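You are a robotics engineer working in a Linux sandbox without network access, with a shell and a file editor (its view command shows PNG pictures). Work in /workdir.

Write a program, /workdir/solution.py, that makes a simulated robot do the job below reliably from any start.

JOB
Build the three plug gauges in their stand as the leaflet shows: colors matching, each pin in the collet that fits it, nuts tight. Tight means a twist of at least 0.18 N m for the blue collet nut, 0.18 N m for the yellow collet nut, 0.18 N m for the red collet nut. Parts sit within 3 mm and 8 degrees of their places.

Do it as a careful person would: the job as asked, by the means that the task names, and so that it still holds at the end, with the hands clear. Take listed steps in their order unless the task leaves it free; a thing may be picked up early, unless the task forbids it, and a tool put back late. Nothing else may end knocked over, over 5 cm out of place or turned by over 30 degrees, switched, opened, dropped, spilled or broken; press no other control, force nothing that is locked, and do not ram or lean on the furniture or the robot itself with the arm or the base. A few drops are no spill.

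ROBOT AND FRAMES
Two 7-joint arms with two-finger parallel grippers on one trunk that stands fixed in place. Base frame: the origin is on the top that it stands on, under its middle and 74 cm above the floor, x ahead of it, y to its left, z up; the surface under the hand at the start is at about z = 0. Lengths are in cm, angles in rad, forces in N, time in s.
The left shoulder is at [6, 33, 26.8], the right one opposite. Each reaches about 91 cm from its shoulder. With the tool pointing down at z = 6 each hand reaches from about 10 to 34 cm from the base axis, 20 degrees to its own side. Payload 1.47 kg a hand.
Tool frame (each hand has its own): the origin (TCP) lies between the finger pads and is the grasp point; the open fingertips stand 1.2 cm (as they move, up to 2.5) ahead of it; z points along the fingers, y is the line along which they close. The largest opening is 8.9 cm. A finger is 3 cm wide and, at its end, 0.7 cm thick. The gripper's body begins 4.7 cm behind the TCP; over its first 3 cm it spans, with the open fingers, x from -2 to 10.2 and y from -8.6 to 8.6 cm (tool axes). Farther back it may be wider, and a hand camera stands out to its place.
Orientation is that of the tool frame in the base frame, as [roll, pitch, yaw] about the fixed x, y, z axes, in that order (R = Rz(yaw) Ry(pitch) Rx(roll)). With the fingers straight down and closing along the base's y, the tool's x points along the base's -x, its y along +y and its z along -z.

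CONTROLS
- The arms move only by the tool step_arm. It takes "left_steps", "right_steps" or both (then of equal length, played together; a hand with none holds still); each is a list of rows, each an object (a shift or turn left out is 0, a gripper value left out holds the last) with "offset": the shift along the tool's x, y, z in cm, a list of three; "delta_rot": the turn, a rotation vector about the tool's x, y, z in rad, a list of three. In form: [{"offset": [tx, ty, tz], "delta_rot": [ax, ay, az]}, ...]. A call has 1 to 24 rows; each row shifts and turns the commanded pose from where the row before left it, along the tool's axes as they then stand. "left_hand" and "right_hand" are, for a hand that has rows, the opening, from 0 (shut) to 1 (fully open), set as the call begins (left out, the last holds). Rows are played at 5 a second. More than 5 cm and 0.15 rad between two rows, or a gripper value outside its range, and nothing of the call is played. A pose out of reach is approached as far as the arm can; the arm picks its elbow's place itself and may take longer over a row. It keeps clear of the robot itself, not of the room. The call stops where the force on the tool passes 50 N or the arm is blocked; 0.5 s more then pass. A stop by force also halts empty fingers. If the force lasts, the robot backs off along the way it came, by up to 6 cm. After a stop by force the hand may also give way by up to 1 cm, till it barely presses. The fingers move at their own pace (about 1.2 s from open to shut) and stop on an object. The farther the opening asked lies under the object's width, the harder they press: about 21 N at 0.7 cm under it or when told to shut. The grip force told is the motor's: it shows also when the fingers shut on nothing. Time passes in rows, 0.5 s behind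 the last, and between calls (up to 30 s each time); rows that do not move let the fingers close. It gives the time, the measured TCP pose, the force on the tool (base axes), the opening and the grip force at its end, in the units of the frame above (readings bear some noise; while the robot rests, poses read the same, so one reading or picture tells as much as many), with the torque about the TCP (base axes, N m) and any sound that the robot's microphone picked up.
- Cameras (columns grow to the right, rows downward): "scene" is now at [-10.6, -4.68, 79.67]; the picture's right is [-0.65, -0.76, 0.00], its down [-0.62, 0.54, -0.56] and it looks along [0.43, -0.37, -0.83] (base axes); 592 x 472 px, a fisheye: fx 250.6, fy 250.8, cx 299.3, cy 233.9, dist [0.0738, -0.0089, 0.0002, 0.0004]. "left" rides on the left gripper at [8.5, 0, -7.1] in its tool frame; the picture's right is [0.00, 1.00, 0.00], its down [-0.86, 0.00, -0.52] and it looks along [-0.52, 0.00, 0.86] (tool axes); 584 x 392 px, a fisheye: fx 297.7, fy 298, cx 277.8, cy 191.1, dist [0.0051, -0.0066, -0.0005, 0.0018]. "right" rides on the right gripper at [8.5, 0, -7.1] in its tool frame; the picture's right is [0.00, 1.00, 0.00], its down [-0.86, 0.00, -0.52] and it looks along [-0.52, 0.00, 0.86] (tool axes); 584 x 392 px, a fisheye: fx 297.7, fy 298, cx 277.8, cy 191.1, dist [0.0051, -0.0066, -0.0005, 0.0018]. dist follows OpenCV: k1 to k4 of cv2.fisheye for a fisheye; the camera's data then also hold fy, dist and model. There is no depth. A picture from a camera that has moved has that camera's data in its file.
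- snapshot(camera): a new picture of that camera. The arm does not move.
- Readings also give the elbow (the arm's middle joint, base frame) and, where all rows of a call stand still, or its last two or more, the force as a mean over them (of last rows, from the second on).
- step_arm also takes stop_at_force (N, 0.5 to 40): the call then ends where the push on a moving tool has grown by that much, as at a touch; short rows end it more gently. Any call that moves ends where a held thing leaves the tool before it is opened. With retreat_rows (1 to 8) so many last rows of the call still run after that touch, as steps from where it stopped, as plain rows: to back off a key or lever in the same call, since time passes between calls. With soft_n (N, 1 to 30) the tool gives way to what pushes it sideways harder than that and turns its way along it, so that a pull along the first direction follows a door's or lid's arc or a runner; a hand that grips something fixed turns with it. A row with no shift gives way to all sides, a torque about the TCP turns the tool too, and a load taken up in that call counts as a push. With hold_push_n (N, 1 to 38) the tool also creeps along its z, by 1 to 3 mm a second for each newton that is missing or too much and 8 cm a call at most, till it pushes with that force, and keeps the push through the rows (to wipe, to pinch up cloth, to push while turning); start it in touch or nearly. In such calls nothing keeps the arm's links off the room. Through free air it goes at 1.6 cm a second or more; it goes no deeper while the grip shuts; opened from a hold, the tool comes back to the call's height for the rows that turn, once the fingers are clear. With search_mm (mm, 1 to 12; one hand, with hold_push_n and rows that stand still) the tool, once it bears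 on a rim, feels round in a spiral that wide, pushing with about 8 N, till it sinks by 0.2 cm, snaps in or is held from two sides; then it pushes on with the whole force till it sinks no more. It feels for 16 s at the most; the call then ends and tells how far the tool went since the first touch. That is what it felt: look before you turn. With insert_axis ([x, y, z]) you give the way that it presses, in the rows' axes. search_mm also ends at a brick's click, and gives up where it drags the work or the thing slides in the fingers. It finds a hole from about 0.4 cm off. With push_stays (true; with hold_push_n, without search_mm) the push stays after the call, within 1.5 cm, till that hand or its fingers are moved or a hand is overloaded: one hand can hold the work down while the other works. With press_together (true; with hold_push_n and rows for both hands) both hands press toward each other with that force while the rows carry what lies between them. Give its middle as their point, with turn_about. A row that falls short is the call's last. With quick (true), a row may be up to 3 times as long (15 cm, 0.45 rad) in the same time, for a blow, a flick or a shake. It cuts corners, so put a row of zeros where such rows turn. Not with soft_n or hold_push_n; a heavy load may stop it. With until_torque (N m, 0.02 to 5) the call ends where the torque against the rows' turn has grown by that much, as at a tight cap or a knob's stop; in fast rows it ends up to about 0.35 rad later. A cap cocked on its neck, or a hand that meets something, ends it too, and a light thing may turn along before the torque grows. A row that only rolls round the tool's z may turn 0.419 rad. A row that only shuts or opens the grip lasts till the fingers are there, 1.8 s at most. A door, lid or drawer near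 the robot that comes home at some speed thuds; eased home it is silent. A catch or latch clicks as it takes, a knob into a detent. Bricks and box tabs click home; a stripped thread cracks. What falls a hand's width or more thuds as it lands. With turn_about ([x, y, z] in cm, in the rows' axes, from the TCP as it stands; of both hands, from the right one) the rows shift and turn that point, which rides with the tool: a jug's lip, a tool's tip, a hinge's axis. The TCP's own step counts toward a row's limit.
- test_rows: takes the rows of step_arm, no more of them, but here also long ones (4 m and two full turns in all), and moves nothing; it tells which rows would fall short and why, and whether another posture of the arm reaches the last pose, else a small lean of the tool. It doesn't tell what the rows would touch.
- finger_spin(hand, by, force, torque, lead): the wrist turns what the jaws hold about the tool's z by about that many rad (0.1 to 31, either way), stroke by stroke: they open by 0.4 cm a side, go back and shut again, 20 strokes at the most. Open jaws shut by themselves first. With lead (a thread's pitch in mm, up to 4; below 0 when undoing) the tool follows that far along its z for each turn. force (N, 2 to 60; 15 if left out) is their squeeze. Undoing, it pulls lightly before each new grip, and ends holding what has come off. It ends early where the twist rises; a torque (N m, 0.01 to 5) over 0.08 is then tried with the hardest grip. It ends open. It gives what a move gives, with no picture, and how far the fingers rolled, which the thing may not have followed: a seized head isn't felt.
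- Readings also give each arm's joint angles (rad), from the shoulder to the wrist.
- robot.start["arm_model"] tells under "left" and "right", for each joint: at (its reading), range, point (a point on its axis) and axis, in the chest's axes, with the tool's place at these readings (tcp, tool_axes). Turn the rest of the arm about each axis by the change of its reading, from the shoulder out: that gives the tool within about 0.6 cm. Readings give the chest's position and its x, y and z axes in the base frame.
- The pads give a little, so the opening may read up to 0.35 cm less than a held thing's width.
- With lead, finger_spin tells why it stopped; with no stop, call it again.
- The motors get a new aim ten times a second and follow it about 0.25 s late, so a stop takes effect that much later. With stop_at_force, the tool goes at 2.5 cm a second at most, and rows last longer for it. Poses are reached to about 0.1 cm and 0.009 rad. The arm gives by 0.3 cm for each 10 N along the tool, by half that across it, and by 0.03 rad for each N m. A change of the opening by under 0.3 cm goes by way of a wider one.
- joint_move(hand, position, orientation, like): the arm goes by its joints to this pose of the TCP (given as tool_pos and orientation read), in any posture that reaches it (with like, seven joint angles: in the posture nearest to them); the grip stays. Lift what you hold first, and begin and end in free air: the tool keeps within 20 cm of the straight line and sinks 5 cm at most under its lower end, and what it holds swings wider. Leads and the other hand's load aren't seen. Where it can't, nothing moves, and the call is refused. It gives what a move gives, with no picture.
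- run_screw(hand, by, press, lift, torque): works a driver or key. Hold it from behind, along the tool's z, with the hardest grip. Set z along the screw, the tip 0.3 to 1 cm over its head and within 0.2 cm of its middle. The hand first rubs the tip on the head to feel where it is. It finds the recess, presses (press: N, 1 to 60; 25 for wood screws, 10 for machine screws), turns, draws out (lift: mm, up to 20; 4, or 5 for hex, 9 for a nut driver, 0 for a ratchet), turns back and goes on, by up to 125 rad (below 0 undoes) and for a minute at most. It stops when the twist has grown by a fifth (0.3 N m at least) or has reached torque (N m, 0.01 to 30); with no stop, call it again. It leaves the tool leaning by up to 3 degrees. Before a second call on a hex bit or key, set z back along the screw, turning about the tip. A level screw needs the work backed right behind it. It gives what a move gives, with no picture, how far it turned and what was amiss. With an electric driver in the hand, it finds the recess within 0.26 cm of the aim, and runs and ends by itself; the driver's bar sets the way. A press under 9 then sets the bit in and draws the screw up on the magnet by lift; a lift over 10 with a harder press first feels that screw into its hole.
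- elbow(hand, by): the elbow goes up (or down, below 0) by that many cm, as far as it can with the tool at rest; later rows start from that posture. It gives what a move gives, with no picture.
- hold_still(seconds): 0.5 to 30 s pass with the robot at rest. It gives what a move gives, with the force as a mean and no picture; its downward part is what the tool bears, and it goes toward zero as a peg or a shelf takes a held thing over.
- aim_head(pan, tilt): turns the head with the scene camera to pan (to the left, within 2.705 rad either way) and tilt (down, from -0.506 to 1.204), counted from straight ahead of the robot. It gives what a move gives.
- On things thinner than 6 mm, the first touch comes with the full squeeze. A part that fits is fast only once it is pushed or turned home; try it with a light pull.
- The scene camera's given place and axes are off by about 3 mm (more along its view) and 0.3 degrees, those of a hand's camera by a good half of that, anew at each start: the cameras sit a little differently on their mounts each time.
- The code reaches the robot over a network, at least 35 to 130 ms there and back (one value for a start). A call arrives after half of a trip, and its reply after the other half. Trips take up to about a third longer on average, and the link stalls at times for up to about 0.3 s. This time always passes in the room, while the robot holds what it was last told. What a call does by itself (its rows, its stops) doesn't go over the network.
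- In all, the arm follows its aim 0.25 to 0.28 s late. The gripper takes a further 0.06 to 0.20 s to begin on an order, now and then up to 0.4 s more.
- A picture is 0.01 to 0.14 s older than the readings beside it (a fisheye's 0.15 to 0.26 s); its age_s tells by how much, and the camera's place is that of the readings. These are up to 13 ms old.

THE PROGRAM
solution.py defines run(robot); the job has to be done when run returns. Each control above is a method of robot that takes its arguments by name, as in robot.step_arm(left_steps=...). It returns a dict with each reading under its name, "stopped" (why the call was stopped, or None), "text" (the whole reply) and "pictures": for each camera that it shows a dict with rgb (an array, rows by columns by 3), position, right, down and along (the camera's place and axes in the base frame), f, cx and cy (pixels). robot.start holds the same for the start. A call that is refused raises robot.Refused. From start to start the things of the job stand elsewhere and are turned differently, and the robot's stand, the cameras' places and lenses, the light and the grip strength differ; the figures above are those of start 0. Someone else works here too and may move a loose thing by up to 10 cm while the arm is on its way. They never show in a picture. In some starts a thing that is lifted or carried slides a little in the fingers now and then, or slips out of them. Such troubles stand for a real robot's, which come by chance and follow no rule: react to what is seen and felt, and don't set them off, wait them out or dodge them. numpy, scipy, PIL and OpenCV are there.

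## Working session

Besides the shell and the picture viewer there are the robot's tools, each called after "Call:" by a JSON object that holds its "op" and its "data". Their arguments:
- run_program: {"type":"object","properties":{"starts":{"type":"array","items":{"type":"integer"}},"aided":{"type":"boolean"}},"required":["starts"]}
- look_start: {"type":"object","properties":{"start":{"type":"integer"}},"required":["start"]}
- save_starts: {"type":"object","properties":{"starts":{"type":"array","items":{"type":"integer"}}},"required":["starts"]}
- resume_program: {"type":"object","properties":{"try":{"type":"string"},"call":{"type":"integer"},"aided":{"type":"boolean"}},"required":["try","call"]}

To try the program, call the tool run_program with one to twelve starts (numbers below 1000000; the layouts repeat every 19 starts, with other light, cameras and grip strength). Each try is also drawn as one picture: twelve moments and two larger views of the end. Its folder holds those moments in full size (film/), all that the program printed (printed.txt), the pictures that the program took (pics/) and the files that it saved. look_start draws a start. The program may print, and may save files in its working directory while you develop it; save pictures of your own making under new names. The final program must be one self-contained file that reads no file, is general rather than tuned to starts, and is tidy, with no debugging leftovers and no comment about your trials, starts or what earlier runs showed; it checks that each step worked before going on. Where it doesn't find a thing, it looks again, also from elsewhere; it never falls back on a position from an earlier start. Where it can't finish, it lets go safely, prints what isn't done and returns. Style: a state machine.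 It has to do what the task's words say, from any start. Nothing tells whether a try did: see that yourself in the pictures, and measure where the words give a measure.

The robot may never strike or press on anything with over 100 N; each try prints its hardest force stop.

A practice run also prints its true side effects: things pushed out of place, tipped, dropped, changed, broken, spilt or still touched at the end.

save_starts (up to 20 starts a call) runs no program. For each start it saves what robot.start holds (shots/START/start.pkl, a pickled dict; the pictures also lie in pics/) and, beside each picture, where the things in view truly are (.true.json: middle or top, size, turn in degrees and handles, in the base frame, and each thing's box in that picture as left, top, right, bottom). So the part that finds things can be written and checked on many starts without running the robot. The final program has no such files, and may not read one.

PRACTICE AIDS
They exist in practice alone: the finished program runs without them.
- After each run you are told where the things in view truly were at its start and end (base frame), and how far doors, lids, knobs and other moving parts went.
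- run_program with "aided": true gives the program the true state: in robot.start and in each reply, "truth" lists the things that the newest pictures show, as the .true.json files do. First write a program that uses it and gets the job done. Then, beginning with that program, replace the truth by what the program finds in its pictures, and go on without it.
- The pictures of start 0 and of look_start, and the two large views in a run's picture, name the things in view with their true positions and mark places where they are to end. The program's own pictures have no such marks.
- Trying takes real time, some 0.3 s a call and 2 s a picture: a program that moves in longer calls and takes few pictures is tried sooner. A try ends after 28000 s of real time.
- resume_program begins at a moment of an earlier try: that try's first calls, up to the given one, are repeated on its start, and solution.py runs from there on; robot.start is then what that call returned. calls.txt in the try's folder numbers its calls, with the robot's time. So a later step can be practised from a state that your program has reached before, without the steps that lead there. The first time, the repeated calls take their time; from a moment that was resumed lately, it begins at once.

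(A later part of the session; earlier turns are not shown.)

Call:
{"op": "run_program", "data": {"starts": [21,22,4,24,6,26,8,29,11,32,14,34], "aided": true}}

```text
start 21: the program ran to its end; ended at 29 s after 23 calls; force stops 0; side effects: none; picture: runs/011_start21/film.png
truly, at the start (base frame, cm): blue gauge handle middle [48.9, 20.4, 4.1], turned 36.0 degrees; blue collet middle [31.4, 18.3, 1.5], turned 4.0 degrees; thin gauge pin middle [32.3, -49.8, 3.7], turned -79.0 degrees; yellow gauge handle middle [14.1, 2.9, 4.1], turned 58.0 degrees; yellow collet middle [40.2, 3.6, 1.5], turned 128.0 degrees; medium gauge pin middle [30.6, -41.0, 3.7], turned -79.0 degrees; red gauge handle middle [25.2, 13.7, 4.1], turned 52.0 degrees; red collet middle [32.4, -11.6, 1.5], turned 115.0 degrees; thick gauge pin middle [31.5, -45.4, 3.7], turned -79.0 degrees; blue collet nut middle [19.5, -9.5, 1.2], turned 82.0 degrees; yellow collet nut middle [19.6, -35.2, 1.2], turned -7.0 degrees; red collet nut middle [38.8, -22.0, 1.2], turned 168.0 degrees; leaflet middle [57.3, -19.9, 13.3], turned -78.0 degrees; mug middle [62.5, 30.0, 4.8], turned 50.0 degrees
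truly, at the end (base frame, cm): blue gauge handle middle [48.9, 20.4, 4.1], turned 36.0 degrees; blue collet middle [31.4, 18.3, 1.5], turned 4.0 degrees; thin gauge pin middle [32.3, -49.8, 3.7], turned -79.0 degrees; yellow gauge handle middle [14.1, 2.9, 4.1], turned 58.0 degrees; yellow collet middle [40.2, 3.6, 1.5], turned 128.0 degrees; medium gauge pin middle [30.6, -41.0, 3.7], turned -79.0 degrees; red gauge handle middle [25.2, 13.7, 4.1], turned 52.0 degrees; red collet middle [32.4, -11.6, 1.5], turned 115.0 degrees; thick gauge pin middle [31.5, -45.4, 3.7], turned -79.0 degrees; blue collet nut middle [19.5, -9.5, 1.2], turned 82.0 degrees; yellow collet nut middle [19.6, -35.2, 1.2], turned -7.0 degrees; red collet nut middle [38.8, -22.0, 1.2], turned 168.0 degrees; pin block middle [31.5, -45.4, 1.3], turned -79.0 degrees; leaflet middle [57.3, -19.9, 13.3], turned -78.0 degrees

start 22: the program ran to its end; ended at 29 s after 23 calls; force stops 0; side effects: none; picture: runs/011_start22/film.png
truly, at the start (base frame, cm): blue gauge handle middle [34.4, 17.9, 4.1], turned -10.0 degrees; blue collet middle [28.7, 5.1, 1.5], turned -25.0 degrees; thin gauge pin middle [27.6, -29.0, 3.7], turned -125.0 degrees; yellow gauge handle middle [31.0, -1.4, 4.1], turned -98.0 degrees; yellow collet middle [35.6, 26.8, 1.5], turned -64.0 degrees; medium gauge pin middle [32.8, -21.6, 3.7], turned -125.0 degrees; red gauge handle middle [2.5, 8.2, 4.1], turned -116.0 degrees; red collet middle [27.4, 33.3, 1.5], turned 97.0 degrees; thick gauge pin middle [30.2, -25.3, 3.7], turned -125.0 degrees; blue collet nut middle [34.2, 5.4, 1.2], turned 141.0 degrees; yellow collet nut middle [1.4, -16.0, 1.2], turned -103.0 degrees; red collet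 nut middle [30.0, -11.3, 1.2], turned -135.0 degrees; leaflet middle [55.3, -11.7, 13.3], turned -88.0 degrees; pin block middle [30.2, -25.3, 1.3], turned -125.0 degrees; mug middle [57.5, 40.0, 4.8], turned 50.0 degrees
truly, at the end (base frame, cm): blue gauge handle middle [34.4, 17.9, 4.1], turned -10.0 degrees; blue collet middle [28.7, 5.1, 1.5], turned -25.0 degrees; thin gauge pin middle [27.6, -29.0, 3.7], turned -125.0 degrees; yellow gauge handle middle [31.0, -1.4, 4.1], turned -98.0 degrees; yellow collet middle [35.6, 26.8, 1.5], turned -64.0 degrees; medium gauge pin middle [32.8, -21.6, 3.7], turned -125.0 degrees; red gauge handle middle [2.5, 8.2, 4.1], turned -116.0 degrees; red collet middle [27.4, 33.3, 1.5], turned 97.0 degrees; thick gauge pin middle [30.2, -25.3, 3.7], turned -125.0 degrees; blue collet nut middle [34.2, 5.4, 1.2], turned 141.0 degrees; yellow collet nut middle [1.4, -16.0, 1.2], turned -103.0 degrees; red collet nut middle [30.0, -11.3, 1.2], turned -135.0 degrees; pin block middle [30.2, -25.3, 1.3], turned -125.0 degrees; mug middle [57.5, 40.0, 4.8], turned 50.0 degrees; calculator middle [56.5, -47.0, 1.0], turned -104.0 degrees

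start 4: the program ran to its end; ended at 29 s after 23 calls; force stops 0; side effects: none; picture: runs/011_start4/film.png
truly, at the start (base frame, cm): blue gauge handle middle [35.3, -1.3, 4.1], turned -97.0 degrees; blue collet middle [45.0, 4.8, 1.5], turned -169.0 degrees; thin gauge pin middle [36.8, -30.5, 3.7], turned -59.0 degrees; yellow gauge handle middle [11.8, 3.3, 4.1], turned -163.0 degrees; yellow collet middle [24.7, 24.1, 1.5], turned 96.0 degrees; medium gauge pin middle [32.1, -22.8, 3.7], turned -59.0 degrees; red gauge handle middle [45.5, 10.1, 4.1], turned 35.0 degrees; red collet middle [46.4, 23.9, 1.5], turned -161.0 degrees; thick gauge pin middle [34.5, -26.6, 3.7], turned -59.0 degrees; blue collet nut middle [13.6, -4.2, 1.2], turned 123.0 degrees; yellow collet nut middle [11.0, -14.5, 1.2], turned 147.0 degrees; red collet nut middle [12.6, -24.8, 1.2], turned -50.0 degrees; pin block middle [34.5, -26.6, 1.3], turned -59.0 degrees; leaflet middle [60.9, 6.4, 13.3], turned -91.0 degrees; calculator middle [61.5, -37.0, 1.0], turned -104.0 degrees
truly, at the end (base frame, cm): blue gauge handle middle [35.3, -1.3, 4.1], turned -97.0 degrees; blue collet middle [45.0, 4.8, 1.5], turned -169.0 degrees; thin gauge pin middle [36.8, -30.5, 3.7], turned -59.0 degrees; yellow gauge handle middle [11.8, 3.3, 4.1], turned -163.0 degrees; yellow collet middle [24.7, 24.1, 1.5], turned 96.0 degrees; medium gauge pin middle [32.1, -22.8, 3.7], turned -59.0 degrees; red gauge handle middle [45.5, 10.1, 4.1], turned 35.0 degrees; red collet middle [46.4, 23.9, 1.5], turned -161.0 degrees; thick gauge pin middle [34.5, -26.6, 3.7], turned -59.0 degrees; blue collet nut middle [13.6, -4.2, 1.2], turned 123.0 degrees; yellow collet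 nut middle [11.0, -14.5, 1.2], turned 147.0 degrees; red collet nut middle [12.6, -24.8, 1.2], turned -50.0 degrees; pin block middle [34.5, -26.6, 1.3], turned -59.0 degrees; mug middle [62.5, 50.0, 4.8], turned 50.0 degrees

start 24: the program ran to its end; ended at 28 s after 23 calls; force stops 0; side effects: none; picture: runs/011_start24/film.png
truly, at the start (base frame, cm): blue gauge handle middle [27.0, 3.4, 4.1], turned -29.0 degrees; blue collet middle [35.0, -24.9, 1.5], turned 82.0 degrees; thin gauge pin middle [30.1, -48.4, 3.7], turned -83.0 degrees; yellow gauge handle middle [21.1, -0.8, 4.1], turned 100.0 degrees; yellow collet middle [28.1, 21.9, 1.5], turned 51.0 degrees; medium gauge pin middle [29.0, -39.4, 3.7], turned -83.0 degrees; red gauge handle middle [19.5, 19.5, 4.1], turned 175.0 degrees; red collet middle [38.0, -19.1, 1.5], turned 84.0 degrees; thick gauge pin middle [29.5, -43.9, 3.7], turned -83.0 degrees; blue collet nut middle [17.7, -16.7, 1.2], turned 112.0 degrees; yellow collet nut middle [32.4, -31.9, 1.2], turned -65.0 degrees; red collet nut middle [34.3, -14.0, 1.2], turned 157.0 degrees; leaflet middle [56.1, -23.2, 13.3], turned -92.0 degrees; mug middle [62.5, 30.0, 4.8], turned 50.0 degrees; pin block middle [29.5, -43.9, 1.3], turned -83.0 degrees
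truly, at the end (base frame, cm): blue gauge handle middle [27.0, 3.4, 4.1], turned -29.0 degrees; blue collet middle [35.0, -24.9, 1.5], turned 82.0 degrees; thin gauge pin middle [30.1, -48.4, 3.7], turned -83.0 degrees; yellow gauge handle middle [21.1, -0.8, 4.1], turned 100.0 degrees; yellow collet middle [28.1, 21.9, 1.5], turned 51.0 degrees; medium gauge pin middle [29.0, -39.4, 3.7], turned -83.0 degrees; red gauge handle middle [19.5, 19.5, 4.1], turned 175.0 degrees; red collet middle [38.0, -19.1, 1.5], turned 84.0 degrees; thick gauge pin middle [29.5, -43.9, 3.7], turned -83.0 degrees; blue collet nut middle [17.7, -16.7, 1.2], turned 112.0 degrees; yellow collet nut middle [32.4, -31.9, 1.2], turned -65.0 degrees; red collet nut middle [34.3, -14.0, 1.2], turned 157.0 degrees; pin block middle [29.5, -43.9, 1.3], turned -83.0 degrees; leaflet middle [56.1, -23.2, 13.3], turned -92.0 degrees

start 6: the program ran to its end; ended at 29 s after 23 calls; force stops 0; side effects: none; picture: runs/011_start6/film.png
truly, at the start (base frame, cm): blue gauge handle middle [34.8, -5.9, 4.1], turned -14.0 degrees; blue collet middle [36.1, -10.5, 1.5], turned -174.0 degrees; thin gauge pin middle [28.8, -41.3, 3.7], turned -86.0 degrees; yellow gauge handle middle [29.4, -7.5, 4.1], turned 134.0 degrees; yellow collet middle [28.7, 25.5, 1.5], turned 137.0 degrees; medium gauge pin middle [28.2, -32.3, 3.7], turned -86.0 degrees; red gauge handle middle [39.7, 5.9, 4.1], turned -133.0 degrees; red collet middle [31.7, 7.2, 1.5], turned 69.0 degrees; thick gauge pin middle [28.5, -36.8, 3.7], turned -86.0 degrees; blue collet nut middle [28.1, -50.7, 1.2], turned -144.0 degrees; yellow collet nut middle [38.4, -23.6, 1.2], turned 108.0 degrees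; red collet nut middle [40.3, -31.1, 1.2], turned 25.0 degrees; leaflet middle [54.5, -2.3, 13.3], turned -86.0 degrees; pin block middle [28.5, -36.8, 1.3], turned -86.0 degrees; calculator middle [56.5, -47.0, 1.0], turned -104.0 degrees
truly, at the end (base frame, cm): blue gauge handle middle [34.8, -5.9, 4.1], turned -14.0 degrees; blue collet middle [36.1, -10.5, 1.5], turned -174.0 degrees; thin gauge pin middle [28.8, -41.3, 3.7], turned -86.0 degrees; yellow gauge handle middle [29.4, -7.5, 4.1], turned 134.0 degrees; yellow collet middle [28.7, 25.5, 1.5], turned 137.0 degrees; medium gauge pin middle [28.2, -32.3, 3.7], turned -86.0 degrees; red gauge handle middle [39.7, 5.9, 4.1], turned -133.0 degrees; red collet middle [31.7, 7.2, 1.5], turned 69.0 degrees; thick gauge pin middle [28.5, -36.8, 3.7], turned -86.0 degrees; blue collet nut middle [28.1, -50.7, 1.2], turned -144.0 degrees; yellow collet nut middle [38.4, -23.6, 1.2], turned 108.0 degrees; red collet nut middle [40.3, -31.1, 1.2], turned 25.0 degrees; pin block middle [28.5, -36.8, 1.3], turned -86.0 degrees; mug middle [57.5, 40.0, 4.8], turned 50.0 degrees; calculator middle [56.5, -47.0, 1.0], turned -104.0 degrees

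start 26: the program ran to its end; ended at 31 s after 23 calls; force stops 0; side effects: none; picture: runs/011_start26/film.png
truly, at the start (base frame, cm): blue gauge handle middle [19.6, 26.5, 4.1], turned -155.0 degrees; blue collet middle [20.3, 4.3, 1.5], turned -145.0 degrees; thin gauge pin middle [43.3, -23.3, 3.7], turned -79.0 degrees; yellow gauge handle middle [16.3, -0.3, 4.1], turned -14.0 degrees; yellow collet middle [35.7, 12.6, 1.5], turned 50.0 degrees; medium gauge pin middle [41.5, -14.4, 3.7], turned -79.0 degrees; red gauge handle middle [27.9, 26.3, 4.1], turned -144.0 degrees; red collet middle [43.9, 4.9, 1.5], turned 10.0 degrees; thick gauge pin middle [42.4, -18.8, 3.7], turned -79.0 degrees; blue collet nut middle [31.9, -24.7, 1.2], turned 124.0 degrees; yellow collet nut middle [13.2, -7.1, 1.2], turned 22.0 degrees; red collet nut middle [42.5, -5.6, 1.2], turned 57.0 degrees; leaflet middle [59.8, 2.1, 13.3], turned -90.0 degrees; pin block middle [42.4, -18.8, 1.3], turned -79.0 degrees; mug middle [62.5, 40.0, 4.8], turned 50.0 degrees
truly, at the end (base frame, cm): blue gauge handle middle [19.6, 26.5, 4.1], turned -155.0 degrees; blue collet middle [20.3, 4.3, 1.5], turned -145.0 degrees; thin gauge pin middle [43.3, -23.3, 3.7], turned -79.0 degrees; yellow gauge handle middle [16.3, -0.3, 4.1], turned -14.0 degrees; yellow collet middle [35.7, 12.6, 1.5], turned 50.0 degrees; medium gauge pin middle [41.5, -14.4, 3.7], turned -79.0 degrees; red gauge handle middle [27.9, 26.3, 4.1], turned -144.0 degrees; red collet middle [43.9, 4.9, 1.5], turned 10.0 degrees; thick gauge pin middle [42.4, -18.8, 3.7], turned -79.0 degrees; blue collet nut middle [31.9, -24.7, 1.2], turned 124.0 degrees; yellow collet nut middle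 [13.2, -7.1, 1.2], turned 22.0 degrees; red collet nut middle [42.5, -5.6, 1.2], turned 57.0 degrees; pin block middle [42.4, -18.8, 1.3], turned -79.0 degrees; mug middle [62.5, 40.0, 4.8], turned 50.0 degrees

start 8: the program ran to its end; ended at 28 s after 23 calls; force stops 0; side effects: none; picture: runs/011_start8/film.png
truly, at the start (base frame, cm): blue gauge handle middle [29.8, 1.3, 4.1], turned 20.0 degrees; blue collet middle [23.8, 15.8, 1.5], turned 136.0 degrees; thin gauge pin middle [30.7, -39.0, 3.7], turned -115.0 degrees; yellow gauge handle middle [32.2, 8.1, 4.1], turned -173.0 degrees; yellow collet middle [21.7, 10.0, 1.5], turned 35.0 degrees; medium gauge pin middle [34.4, -30.9, 3.7], turned -115.0 degrees; red gauge handle middle [9.5, 15.3, 4.1], turned -149.0 degrees; red collet middle [31.3, -10.9, 1.5], turned 127.0 degrees; thick gauge pin middle [32.5, -35.0, 3.7], turned -115.0 degrees; blue collet nut middle [37.0, -11.1, 1.2], turned 38.0 degrees; yellow collet nut middle [32.6, -19.0, 1.2], turned 138.0 degrees; red collet nut middle [16.7, -38.6, 1.2], turned -112.0 degrees; leaflet middle [53.7, -14.2, 13.3], turned -87.0 degrees; pin block middle [32.5, -35.0, 1.3], turned -115.0 degrees; mug middle [57.5, 35.0, 4.8], turned 50.0 degrees
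truly, at the end (base frame, cm): blue gauge handle middle [29.8, 1.3, 4.1], turned 20.0 degrees; blue collet middle [23.8, 15.8, 1.5], turned 136.0 degrees; thin gauge pin middle [30.7, -39.0, 3.7], turned -115.0 degrees; yellow gauge handle middle [32.2, 8.1, 4.1], turned -173.0 degrees; yellow collet middle [21.7, 10.0, 1.5], turned 35.0 degrees; medium gauge pin middle [34.4, -30.9, 3.7], turned -115.0 degrees; red gauge handle middle [9.5, 15.3, 4.1], turned -149.0 degrees; red collet middle [31.3, -10.9, 1.5], turned 127.0 degrees; thick gauge pin middle [32.5, -35.0, 3.7], turned -115.0 degrees; blue collet nut middle [37.0, -11.1, 1.2], turned 38.0 degrees; yellow collet nut middle [32.6, -19.0, 1.2], turned 138.0 degrees; red collet nut middle [16.7, -38.6, 1.2], turned -112.0 degrees; pin block middle [32.5, -35.0, 1.3], turned -115.0 degrees; mug middle [57.5, 35.0, 4.8], turned 50.0 degrees; calculator middle [56.5, -52.0, 1.0], turned -104.0 degrees

start 29: the program ran to its end; ended at 29 s after 23 calls; force stops 0; side effects: none; picture: runs/011_start29/film.png
truly, at the start (base frame, cm): blue gauge handle middle [30.4, 23.9, 4.1], turned -26.0 degrees; blue collet middle [34.9, 6.0, 1.5], turned -93.0 degrees; thin gauge pin middle [29.0, -34.2, 3.7], turned -115.0 degrees; yellow gauge handle middle [14.6, 12.7, 4.1], turned -57.0 degrees; yellow collet middle [14.3, 17.5, 1.5], turned 38.0 degrees; medium gauge pin middle [32.8, -26.0, 3.7], turned -115.0 degrees; red gauge handle middle [28.9, 13.8, 4.1], turned 107.0 degrees; red collet middle [38.5, 26.2, 1.5], turned 125.0 degrees; thick gauge pin middle [30.9, -30.1, 3.7], turned -115.0 degrees; blue collet nut middle [40.2, -23.6, 1.2], turned 53.0 degrees; yellow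 collet nut middle [36.4, -12.9, 1.2], turned -21.0 degrees; red collet nut middle [25.6, -47.7, 1.2], turned 91.0 degrees; leaflet middle [60.3, 0.8, 13.3], turned -91.0 degrees; pin block middle [30.9, -30.1, 1.3], turned -115.0 degrees; mug middle [62.5, 40.0, 4.8], turned 50.0 degrees
truly, at the end (base frame, cm): blue gauge handle middle [30.4, 23.9, 4.1], turned -26.0 degrees; blue collet middle [34.9, 6.0, 1.5], turned -93.0 degrees; thin gauge pin middle [29.0, -34.2, 3.7], turned -115.0 degrees; yellow gauge handle middle [14.6, 12.7, 4.1], turned -57.0 degrees; yellow collet middle [14.3, 17.5, 1.5], turned 38.0 degrees; medium gauge pin middle [32.8, -26.0, 3.7], turned -115.0 degrees; red gauge handle middle [28.9, 13.8, 4.1], turned 107.0 degrees; red collet middle [38.5, 26.2, 1.5], turned 125.0 degrees; thick gauge pin middle [30.9, -30.1, 3.7], turned -115.0 degrees; blue collet nut middle [40.2, -23.6, 1.2], turned 53.0 degrees; yellow collet nut middle [36.4, -12.9, 1.2], turned -21.0 degrees; red collet nut middle [25.6, -47.7, 1.2], turned 91.0 degrees; pin block middle [30.9, -30.1, 1.3], turned -115.0 degrees; mug middle [62.5, 40.0, 4.8], turned 50.0 degrees

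start 11: the program ran to its end; ended at 29 s after 23 calls; force stops 0; side effects: none; picture: runs/011_start11/film.png
truly, at the start (base frame, cm): blue gauge handle middle [34.9, 43.6, 4.1], turned 96.0 degrees; blue collet middle [44.2, 18.7, 1.5], turned 100.0 degrees; thin gauge pin middle [27.1, -24.6, 3.7], turned -101.0 degrees; yellow gauge handle middle [38.2, 4.5, 4.1], turned -144.0 degrees; yellow collet middle [13.4, 7.7, 1.5], turned -79.0 degrees; medium gauge pin middle [28.8, -15.7, 3.7], turned -101.0 degrees; red gauge handle middle [15.4, 13.1, 4.1], turned 167.0 degrees; red collet middle [13.0, 42.9, 1.5], turned 10.0 degrees; thick gauge pin middle [28.0, -20.2, 3.7], turned -101.0 degrees; blue collet nut middle [34.9, -36.3, 1.2], turned -146.0 degrees; yellow collet nut middle [34.0, -4.7, 1.2], turned -112.0 degrees; red collet nut middle [36.1, 11.1, 1.2], turned -72.0 degrees; leaflet middle [59.5, 14.2, 13.3], turned -85.0 degrees; pin block middle [28.0, -20.2, 1.3], turned -101.0 degrees; mug middle [62.5, 50.0, 4.8], turned 50.0 degrees
truly, at the end (base frame, cm): blue gauge handle middle [34.9, 43.6, 4.1], turned 96.0 degrees; blue collet middle [44.2, 18.7, 1.5], turned 100.0 degrees; thin gauge pin middle [27.1, -24.6, 3.7], turned -101.0 degrees; yellow gauge handle middle [38.2, 4.5, 4.1], turned -144.0 degrees; yellow collet middle [13.4, 7.7, 1.5], turned -79.0 degrees; medium gauge pin middle [28.8, -15.7, 3.7], turned -101.0 degrees; red gauge handle middle [15.4, 13.1, 4.1], turned 167.0 degrees; red collet middle [13.0, 42.9, 1.5], turned 10.0 degrees; thick gauge pin middle [28.0, -20.2, 3.7], turned -101.0 degrees; blue collet nut middle [34.9, -36.3, 1.2], turned -146.0 degrees; yellow collet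 nut middle [34.0, -4.7, 1.2], turned -112.0 degrees; red collet nut middle [36.1, 11.1, 1.2], turned -72.0 degrees; pin block middle [28.0, -20.2, 1.3], turned -101.0 degrees; mug middle [62.5, 50.0, 4.8], turned 50.0 degrees

start 32: the program ran to its end; ended at 33 s after 24 calls; force stops 0; side effects: none; picture: runs/011_start32/film.png
truly, at the start (base frame, cm): blue gauge handle middle [36.4, 0.7, 4.1], turned -159.0 degrees; blue collet middle [13.7, 25.6, 1.5], turned -145.0 degrees; thin gauge pin middle [33.2, -29.2, 3.7], turned -108.0 degrees; yellow gauge handle middle [42.7, 41.7, 4.1], turned -92.0 degrees; yellow collet middle [41.3, 32.6, 1.5], turned -9.0 degrees; medium gauge pin middle [35.9, -20.6, 3.7], turned -108.0 degrees; red gauge handle middle [31.7, 33.5, 4.1], turned -140.0 degrees; red collet middle [45.4, 16.5, 1.5], turned 59.0 degrees; thick gauge pin middle [34.5, -24.9, 3.7], turned -108.0 degrees; blue collet nut middle [39.1, 9.3, 1.2], turned -167.0 degrees; yellow collet nut middle [7.0, -10.1, 1.2], turned -27.0 degrees; red collet nut middle [16.6, -23.7, 1.2], turned -11.0 degrees; leaflet middle [59.9, 4.3, 13.3], turned -85.0 degrees; mug middle [62.5, 50.0, 4.8], turned 50.0 degrees; pin block middle [34.5, -24.9, 1.3], turned -108.0 degrees
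truly, at the end (base frame, cm): blue gauge handle middle [36.4, 0.7, 4.1], turned -159.0 degrees; blue collet middle [13.7, 25.6, 1.5], turned -145.0 degrees; thin gauge pin middle [33.2, -29.2, 3.7], turned -108.0 degrees; yellow gauge handle middle [42.7, 41.7, 4.1], turned -92.0 degrees; yellow collet middle [41.3, 32.6, 1.5], turned -9.0 degrees; medium gauge pin middle [35.9, -20.6, 3.7], turned -108.0 degrees; red gauge handle middle [31.7, 33.5, 4.1], turned -140.0 degrees; red collet middle [45.4, 16.5, 1.5], turned 59.0 degrees; thick gauge pin middle [34.5, -24.9, 3.7], turned -108.0 degrees; blue collet nut middle [39.1, 9.3, 1.2], turned -167.0 degrees; yellow collet nut middle [7.0, -10.1, 1.2], turned -27.0 degrees; red collet nut middle [16.6, -23.7, 1.2], turned -11.0 degrees; pin block middle [34.5, -24.9, 1.3], turned -108.0 degrees; mug middle [62.5, 50.0, 4.8], turned 50.0 degrees

start 14: the program ran to its end; ended at 35 s after 24 calls; force stops 0; side effects: none; picture: runs/011_start14/film.png
truly, at the start (base frame, cm): blue gauge handle middle [27.3, 16.7, 4.1], turned -55.0 degrees; blue collet middle [19.2, 37.4, 1.5], turned -135.0 degrees; thin gauge pin middle [26.5, -25.2, 3.7], turned -83.0 degrees; yellow gauge handle middle [8.6, 10.4, 4.1], turned 112.0 degrees; yellow collet middle [36.8, 32.6, 1.5], turned -73.0 degrees; medium gauge pin middle [25.4, -16.3, 3.7], turned -83.0 degrees; red gauge handle middle [34.4, 18.1, 4.1], turned 100.0 degrees; red collet middle [22.2, 50.8, 1.5], turned 130.0 degrees; thick gauge pin middle [26.0, -20.8, 3.7], turned -83.0 degrees; blue collet nut middle [21.8, 10.2, 1.2], turned 134.0 degrees; yellow collet nut middle [28.2, 7.0, 1.2], turned 31.0 degrees; red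 collet nut middle [14.9, -24.1, 1.2], turned 163.0 degrees; leaflet middle [48.6, 5.7, 13.3], turned -90.0 degrees; mug middle [52.5, 55.0, 4.8], turned 50.0 degrees
truly, at the end (base frame, cm): blue gauge handle middle [27.3, 16.7, 4.1], turned -55.0 degrees; blue collet middle [19.2, 37.4, 1.5], turned -135.0 degrees; thin gauge pin middle [26.5, -25.2, 3.7], turned -83.0 degrees; yellow gauge handle middle [8.6, 10.4, 4.1], turned 112.0 degrees; yellow collet middle [36.8, 32.6, 1.5], turned -73.0 degrees; medium gauge pin middle [25.4, -16.3, 3.7], turned -83.0 degrees; red gauge handle middle [34.4, 18.1, 4.1], turned 100.0 degrees; red collet middle [22.2, 50.8, 1.5], turned 130.0 degrees; thick gauge pin middle [26.0, -20.8, 3.7], turned -83.0 degrees; blue collet nut middle [21.8, 10.2, 1.2], turned 134.0 degrees; yellow collet nut middle [28.2, 7.0, 1.2], turned 31.0 degrees; red collet nut middle [14.9, -24.1, 1.2], turned 163.0 degrees; mug middle [52.5, 55.0, 4.8], turned 50.0 degrees; pin block middle [26.0, -20.8, 1.3], turned -83.0 degrees; calculator middle [51.5, -32.0, 1.0], turned -104.0 degrees

start 34: the program ran to its end; ended at 35 s after 24 calls; force stops 0; side effects: none; picture: runs/011_start34/film.png
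truly, at the start (base frame, cm): blue gauge handle middle [13.6, 20.2, 4.1], turned -162.0 degrees; blue collet middle [20.7, 7.3, 1.5], turned 64.0 degrees; thin gauge pin middle [23.1, -31.9, 3.7], turned -111.0 degrees; yellow gauge handle middle [33.1, 24.0, 4.1], turned -7.0 degrees; yellow collet middle [20.2, 24.2, 1.5], turned 81.0 degrees; medium gauge pin middle [26.3, -23.5, 3.7], turned -111.0 degrees; red gauge handle middle [19.3, 17.3, 4.1], turned 36.0 degrees; red collet middle [44.6, 3.1, 1.5], turned -103.0 degrees; thick gauge pin middle [24.7, -27.7, 3.7], turned -111.0 degrees; blue collet nut middle [43.0, -7.7, 1.2], turned 70.0 degrees; yellow collet nut middle [54.6, -22.5, 1.2], turned -32.0 degrees; red collet nut middle [47.0, -26.1, 1.2], turned -73.0 degrees; leaflet middle [57.8, 10.9, 13.3], turned -89.0 degrees; mug middle [62.5, 45.0, 4.8], turned 50.0 degrees
truly, at the end (base frame, cm): blue gauge handle middle [13.6, 20.2, 4.1], turned -162.0 degrees; blue collet middle [20.7, 7.3, 1.5], turned 64.0 degrees; thin gauge pin middle [23.1, -31.9, 3.7], turned -111.0 degrees; yellow gauge handle middle [33.1, 24.0, 4.1], turned -7.0 degrees; yellow collet middle [20.2, 24.2, 1.5], turned 81.0 degrees; medium gauge pin middle [26.3, -23.5, 3.7], turned -111.0 degrees; red gauge handle middle [19.3, 17.3, 4.1], turned 36.0 degrees; red collet middle [44.6, 3.1, 1.5], turned -103.0 degrees; thick gauge pin middle [24.7, -27.7, 3.7], turned -111.0 degrees; blue collet nut middle [43.0, -7.7, 1.2], turned 70.0 degrees; yellow collet nut middle [54.6, -22.5, 1.2], turned -32.0 degrees; red collet nut middle [47.0, -26.1, 1.2], turned -73.0 degrees; pin block middle [24.7, -27.7, 1.3], turned -111.0 degrees; mug middle [62.5, 45.0,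 4.8], turned 50.0 degrees
```

```bash
cd /workdir; ls; ls src tmp runs; wc -l src/*.py
```

```text
pics
runs
shots
solution.py
src
start0
tmp
runs:
002_start1
003_start9
004_start9
005_start9
006_start9
007_start9
008_start9
009_start9
010_start0
010_start1
011_start11
011_start14
011_start21
011_start22
011_start24
011_start26
011_start29
011_start32
011_start34
011_start4
011_start6
011_start8

src:
00_head.py
05_const.py
10_geometry.py
20_outline.py
30_arm.py

tmp:
a.png
cam.py
dev.py
dims.py
dims2.py
exp1.py
exp2.py
exp3.py
exp4.py
exp_base.py
grp0.png
grp1.png
grp2.png
grp3.png
layouts.py
lib0.py
mont.py
    8 src/00_head.py
    3 src/05_const.py
  189 src/10_geometry.py
  102 src/20_outline.py
  157 src/30_arm.py
  459 total
```

```bash
cd /workdir; cat src/00_head.py src/05_const.py src/10_geometry.py src/20_outline.py
```

```text
"""Builds the three plug gauges in their stand, in the order of the leaflet."""

import itertools

import cv2
import numpy as np
from scipy import ndimage
from scipy.spatial.transform import Rotation

MAX_OPENING = 8.9
STILL = {"offset": [0.0, 0.0, 0.0]}
# ----------------------------------------------------------------------------
# Geometry: poses, the fisheye camera and convex solids
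# ----------------------------------------------------------------------------

def unit(v):
    v = np.asarray(v, float)
    return v / (np.linalg.norm(v, axis=-1, keepdims=True) + 1e-12)


def wrap(angle, period=2 * np.pi):
    return (angle + period / 2) % period - period / 2


def turn(x=0.0, y=0.0, z=0.0):
    """Rotation matrix of a rotation vector."""
    return Rotation.from_rotvec([x, y, z]).as_matrix()


def rotvec(matrix):
    return Rotation.from_matrix(matrix).as_rotvec()


class Pose:
    """A rigid frame: position p (cm) and axes R."""

    def __init__(self, p=(0, 0, 0), R=None):
        self.p = np.array(p, float)
        self.R = np.eye(3) if R is None else np.array(R, float)

    def __matmul__(self, other):
        return Pose(self.p + self.R @ other.p, self.R @ other.R)

    def inverse(self):
        return Pose(-self.R.T @ self.p, self.R.T)

    def apply(self, points):
        return np.asarray(points, float) @ self.R.T + self.p

    def local(self, points):
        return (np.asarray(points, float) - self.p) @ self.R

    def shifted(self, x=0.0, y=0.0, z=0.0):
        return Pose(self.p + [x, y, z], self.R)

    def at_height(self, z):
        return Pose([self.p[0], self.p[1], z], self.R)

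    def nudged(self, step):
        """Shifted by step[:3] and turned by step[3:], along the parent's axes."""
        return Pose(self.p + step[:3], turn(*step[3:]) @ self.R)

    @property
    def yaw(self):
        """Heading, taken from the y axis so that it also serves for a tool."""
        return np.arctan2(-self.R[0, 1], self.R[1, 1])


def upright(x, y, z=0.0, yaw=0.0):
    return Pose([x, y, z], turn(z=yaw))


def tool_down(x, y, z, yaw=0.0, lean=0.0):
    """Fingers down; at yaw 0 the camera is on the robot's side and looks ahead."""
    return Pose([x, y, z], turn(z=yaw) @ np.diag([-1.0, 1.0, -1.0]) @ turn(y=lean))


class View:
    """A picture and the fisheye camera that took it."""

    def __init__(self, picture, pose=None):
        self.rgb = np.ascontiguousarray(picture["rgb"]).astype(np.float32)
        axes = np.array([picture["right"], picture["down"], picture["along"]], float).T
        self.pose = pose or Pose(picture["position"], Rotation.from_matrix(axes).as_matrix())
        self.focal = np.array([picture["f"], picture.get("fy", picture["f"])], float)
        self.centre = np.array([picture["cx"], picture["cy"]], float)
        self.fisheye = picture.get("model") == "fisheye"
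        self.dist = np.array(picture["dist"][:4], float) if self.fisheye else np.zeros(4)
        self.size = np.array(self.rgb.shape[1::-1])
        self.blockers = []

    def _stretch(self, angle):
        if not self.fisheye:
            return np.tan(np.minimum(angle, 1.5)) / angle
        a, k = angle * angle, self.dist
        return 1 + a * (k[0] + a * (k[1] + a * (k[2] + a * k[3])))

    def project(self, points, pose=None):
        q = (pose or self.pose).local(points)
        radius = np.hypot(q[..., 0], q[..., 1]) + 1e-9
        angle = np.arctan2(radius, q[..., 2])
        scale = angle * self._stretch(angle) / radius
        return q[..., :2] * scale[..., None] * self.focal + self.centre

    def rays(self, pixels):
        m = (np.asarray(pixels, float) - self.centre) / self.focal
        radius = np.linalg.norm(m, axis=-1) + 1e-9
        angle = radius if self.fisheye else np.arctan(radius)
        for _ in range(6 * self.fisheye):
            angle = radius / self._stretch(angle)
        side = m * (np.sin(angle) / radius)[..., None]
        return np.concatenate([side, np.cos(angle)[..., None]], -1) @ self.pose.R.T

    def on_level(self, pixels, z):
        rays = self.rays(pixels)
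        return self.pose.p + rays * ((z - self.pose.p[2]) / np.minimum(rays[..., 2], -1e-3))[..., None]

    def inside(self, pixels, margin=3):
        within = np.all((pixels >= margin) & (pixels <= self.size - 1 - margin), axis=-1)
        return within & (np.linalg.norm((pixels - self.centre) / self.focal, axis=-1) < 1.03)

    def sample(self, image, pixels):
        flat = np.asarray(pixels, np.float32).reshape(-1, pixels.shape[-2], 2)
        values = cv2.remap(image, flat[..., 0], flat[..., 1], cv2.INTER_LINEAR,
                           borderMode=cv2.BORDER_REPLICATE)
        return values.reshape(pixels.shape[:-1] + image.shape[2:])

    def hidden(self, points):
        """Which points lie behind one of the known blockers."""
        result = np.zeros(len(points), bool)
        for pose, solids in self.blockers:
            eye, local = pose.local(self.pose.p), pose.local(points)
            for solid in solids:
                result |= solid.entry(eye, local) < 0.995
        return result


class Solid:
    """The convex body between two rings of corners, both anticlockwise from above."""

    def __init__(self, low, high):
        low, high = np.array(low, float), np.array(high, float)
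        n = len(low)
        ring, after = np.arange(n), (np.arange(n) + 1) % n
        sides = unit(np.cross(low[after] - low, high - low))
        cap = unit(np.cross(low[1] - low[0], low[2] - low[1]))
        self.corners = np.vstack([low, high])
        self.normals = np.vstack([sides, -cap, cap])
        self.offsets = np.sum(self.normals * np.vstack([low, low[0], high[0]]), axis=1)
        self.starts = np.vstack([low, high, low[after]])
        self.ends = np.vstack([low[after], high[after], high[after]])
        self.faces = np.column_stack([np.tile(ring, 3), np.r_[[n] * n, [n + 1] * n, after]])

    def contour(self, eye, spacing):
        """Points on the outline as seen from eye, and the outward direction at each."""
        facing = self.normals @ eye > self.offsets
        edges = np.flatnonzero(facing[self.faces[:, 0]] != facing[self.faces[:, 1]])
        points, along, index = points_along(self.starts[edges], self.ends[edges], spacing)
        outward = unit(np.cross(along, points - eye))
        side = np.sum(outward * self.normals[self.faces[edges][index]].sum(axis=1), axis=1)
        return points, outward * np.sign(side)[:, None], along

    def entry(self, eye, points):
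        """Where the ray from eye (0) through each point (1) enters; inf if it misses."""
        slope = (points - eye) @ self.normals.T
        reach = (self.offsets - self.normals @ eye) / np.where(np.abs(slope) < 1e-9, 1e-9, slope)
        enter = np.where(slope < 0, reach, 0.0).max(axis=1)
        leave = np.where(slope >= 0, reach, np.inf).min(axis=1)
        return np.where(enter < leave, enter, np.inf)

    def distance(self, points):
        """How far the points are outside (a little too low near the edges)."""
        return (points @ self.normals.T - self.offsets).max(axis=-1)


def points_along(starts, ends, spacing):
    """Evenly spread points on segments, their directions and the segment of each."""
    counts = np.maximum(1, np.round(np.linalg.norm(ends - starts, axis=1) / spacing)).astype(int)
    index = np.repeat(np.arange(len(starts)), counts)
    share = (np.arange(len(index)) - np.repeat(np.cumsum(counts) - counts, counts) + 0.5) / counts[index]
    return starts[index] + (ends - starts)[index] * share[:, None], unit(ends - starts)[index], index


def ring(width, z, sides=32, at=(0, 0)):
    """A regular polygon, `width` across its flats, with a corner on the x axis."""
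    angles = np.arange(sides) * 2 * np.pi / sides
    radius = width / 2 / np.cos(np.pi / sides) ** (1 if sides < 12 else 0.67)
    return np.column_stack([at[0] + radius * np.cos(angles), at[1] + radius * np.sin(angles), np.full(sides, z)])


def column(width, z0, z1, sides=32, at=(0, 0), top_width=None):
    return Solid(ring(width, z0, sides, at), ring(top_width or width, z1, sides, at))


def rectangle(x0, x1, y0, y1, z):
    return np.array([[x0, y0, z], [x1, y0, z], [x1, y1, z], [x0, y1, z]], float)


def box(x0, x1, y0, y1, z0, z1):
    return Solid(rectangle(x0, x1, y0, y1, z0), rectangle(x0, x1, y0, y1, z1))


# ----------------------------------------------------------------------------
# Fitting the outline of a known shape to the edges in pictures
# ----------------------------------------------------------------------------

class Shape:
    """Solids whose joint outline shows, and flat polygons that show on their tops."""

    def __init__(self, solids, marks=(), plain=(), spacing=0.15):
        self.solids, self.marks, self.plain = list(solids), list(marks), list(plain)
        self.spacing = spacing
        self.body = self.solids + self.plain

    def edges(self, eye):
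        """Visible edge points, their outward directions and their tangents."""
        found = []
        for solid in self.solids:
            points, outward, along = solid.contour(eye, self.spacing)
            keep = np.ones(len(points), bool)
            for other in self.body:
                if other is not solid:
                    entry = other.entry(eye, points + 0.03 * outward)
                    keep &= np.isinf(entry) if other in self.solids else entry > 0.995
            found.append((points[keep], outward[keep], along[keep]))
        for mark in self.marks:
            if eye[2] > mark[0, 2]:
                points, along, _ = points_along(mark, np.roll(mark, -1, axis=0), self.spacing)
                keep = np.all([solid.entry(eye, points) > 0.995 for solid in self.body], axis=0)
                found.append((points[keep], np.cross(along[keep], [0, 0, 1]), along[keep]))
        return [np.vstack(part) for part in zip(*found)]


class Edges:
    """The edges of one picture that lie next to a shape's projected outline."""

    def __init__(self, view, camera, shape, pose, reach):
        points, outward, along = shape.edges(pose.local(camera.p))
        world = pose.apply(points)
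        pixels = view.project(world, camera)
        self.total = len(points)
        keep = view.inside(pixels, reach + 2) & ~view.hidden(world)
        points, outward, along, pixels = points[keep], outward[keep], along[keep], pixels[keep]
        tangent = view.project(pose.apply(points + 0.02 * along), camera) - pixels
        normal = unit(tangent[:, ::-1] * [1, -1])
        beside = view.project(pose.apply(points + 0.02 * outward), camera) - pixels
        normal *= np.sign(np.sum(normal * beside, axis=1))[:, None]
        self.points, self.normal = points, normal
        self.pixels, self.weight = pixels, np.zeros(len(points))
        if len(points):
            self._search(view, reach)

    def _search(self, view, reach):
        steps = np.arange(-reach - 1, reach + 1.01, 0.5)
        line = self.pixels[:, None] + steps[:, None] * self.normal[:, None]
        aside = self.normal[:, None, ::-1] * [1, -1]
        profile = sum(view.sample(view.rgb, line + k * aside) for k in (-1, 0, 1)) / 3
        slope = np.linalg.norm(profile[:, 2:] - profile[:, :-2], axis=2)
        slope = ndimage.gaussian_filter1d(slope, 0.8, axis=1, mode="nearest")
        left, mid, right = slope[:, :-2], slope[:, 1:-1], slope[:, 2:]
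        where = steps[2:-2]
        score = mid * ((mid > left) & (mid >= right)) * np.exp(-0.5 * (where / reach) ** 2)
        rows, best = np.arange(len(score)), score.argmax(axis=1)
        a, b, c = left[rows, best], mid[rows, best], right[rows, best]
        shift = where[best] + 0.25 * np.clip((c - a) / np.maximum(2 * b - a - c, 1e-6), -1, 1)
        self.pixels = self.pixels + shift[:, None] * self.normal
        self.weight = (score[rows, best] > 0) * np.clip((b - 2.0) / 8.0, 0, 1)

    def misfit(self, view, camera, pose):
        return np.sum((view.project(pose.apply(self.points), camera) - self.pixels) * self.normal, axis=1)


class Fit:
    """Adjusts parameters, about zero with the given spread, till outlines meet edges.

    arrange(parameters) lists (view, camera pose, shape, shape pose).
    """

    def __init__(self, arrange, spread, reaches=(4, 3, 2, 2), start=None):
        spread = np.r_[spread, 0.3]  # the last one: pixels by which blur fattens a shape
        x = np.r_[np.zeros(len(spread) - 1) if start is None else start, 0.0]
        for reach in reaches:
            edges = [Edges(*item, reach) for item in arrange(x[:-1])]
            trust = np.concatenate([e.weight for e in edges])

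            def misfit(x):
                return x[-1] + np.concatenate([e.misfit(view, camera, pose) for e, (view, camera, _, pose)
                                               in zip(edges, arrange(x[:-1]))])

            error = misfit(x)
            slopes = np.column_stack([(misfit(x + step) - error) * 1e3 for step in np.diag(spread) / 1e3])
            step = np.zeros(len(x))
            for width in (reach, reach / 2, reach / 4):
                weight = trust / (1 + ((error + slopes @ step) / width) ** 2) ** 2
                normal = slopes.T @ (slopes * weight[:, None]) + np.eye(len(x))
                step = -np.linalg.solve(normal, slopes.T @ (weight * error) + x / spread)
            x = x + step * spread
        error = misfit(x)
        self.x, self.edges, self.error = x[:-1], edges, error
        self.deviation = (np.sqrt(np.diag(np.linalg.inv(normal))) * spread)[:-1]
        self.support = float(np.sum(trust * (np.abs(error) < 0.8))) / max(len(error), 1)
        self.seen = len(error) / max(sum(e.total for e in edges), 1)
```

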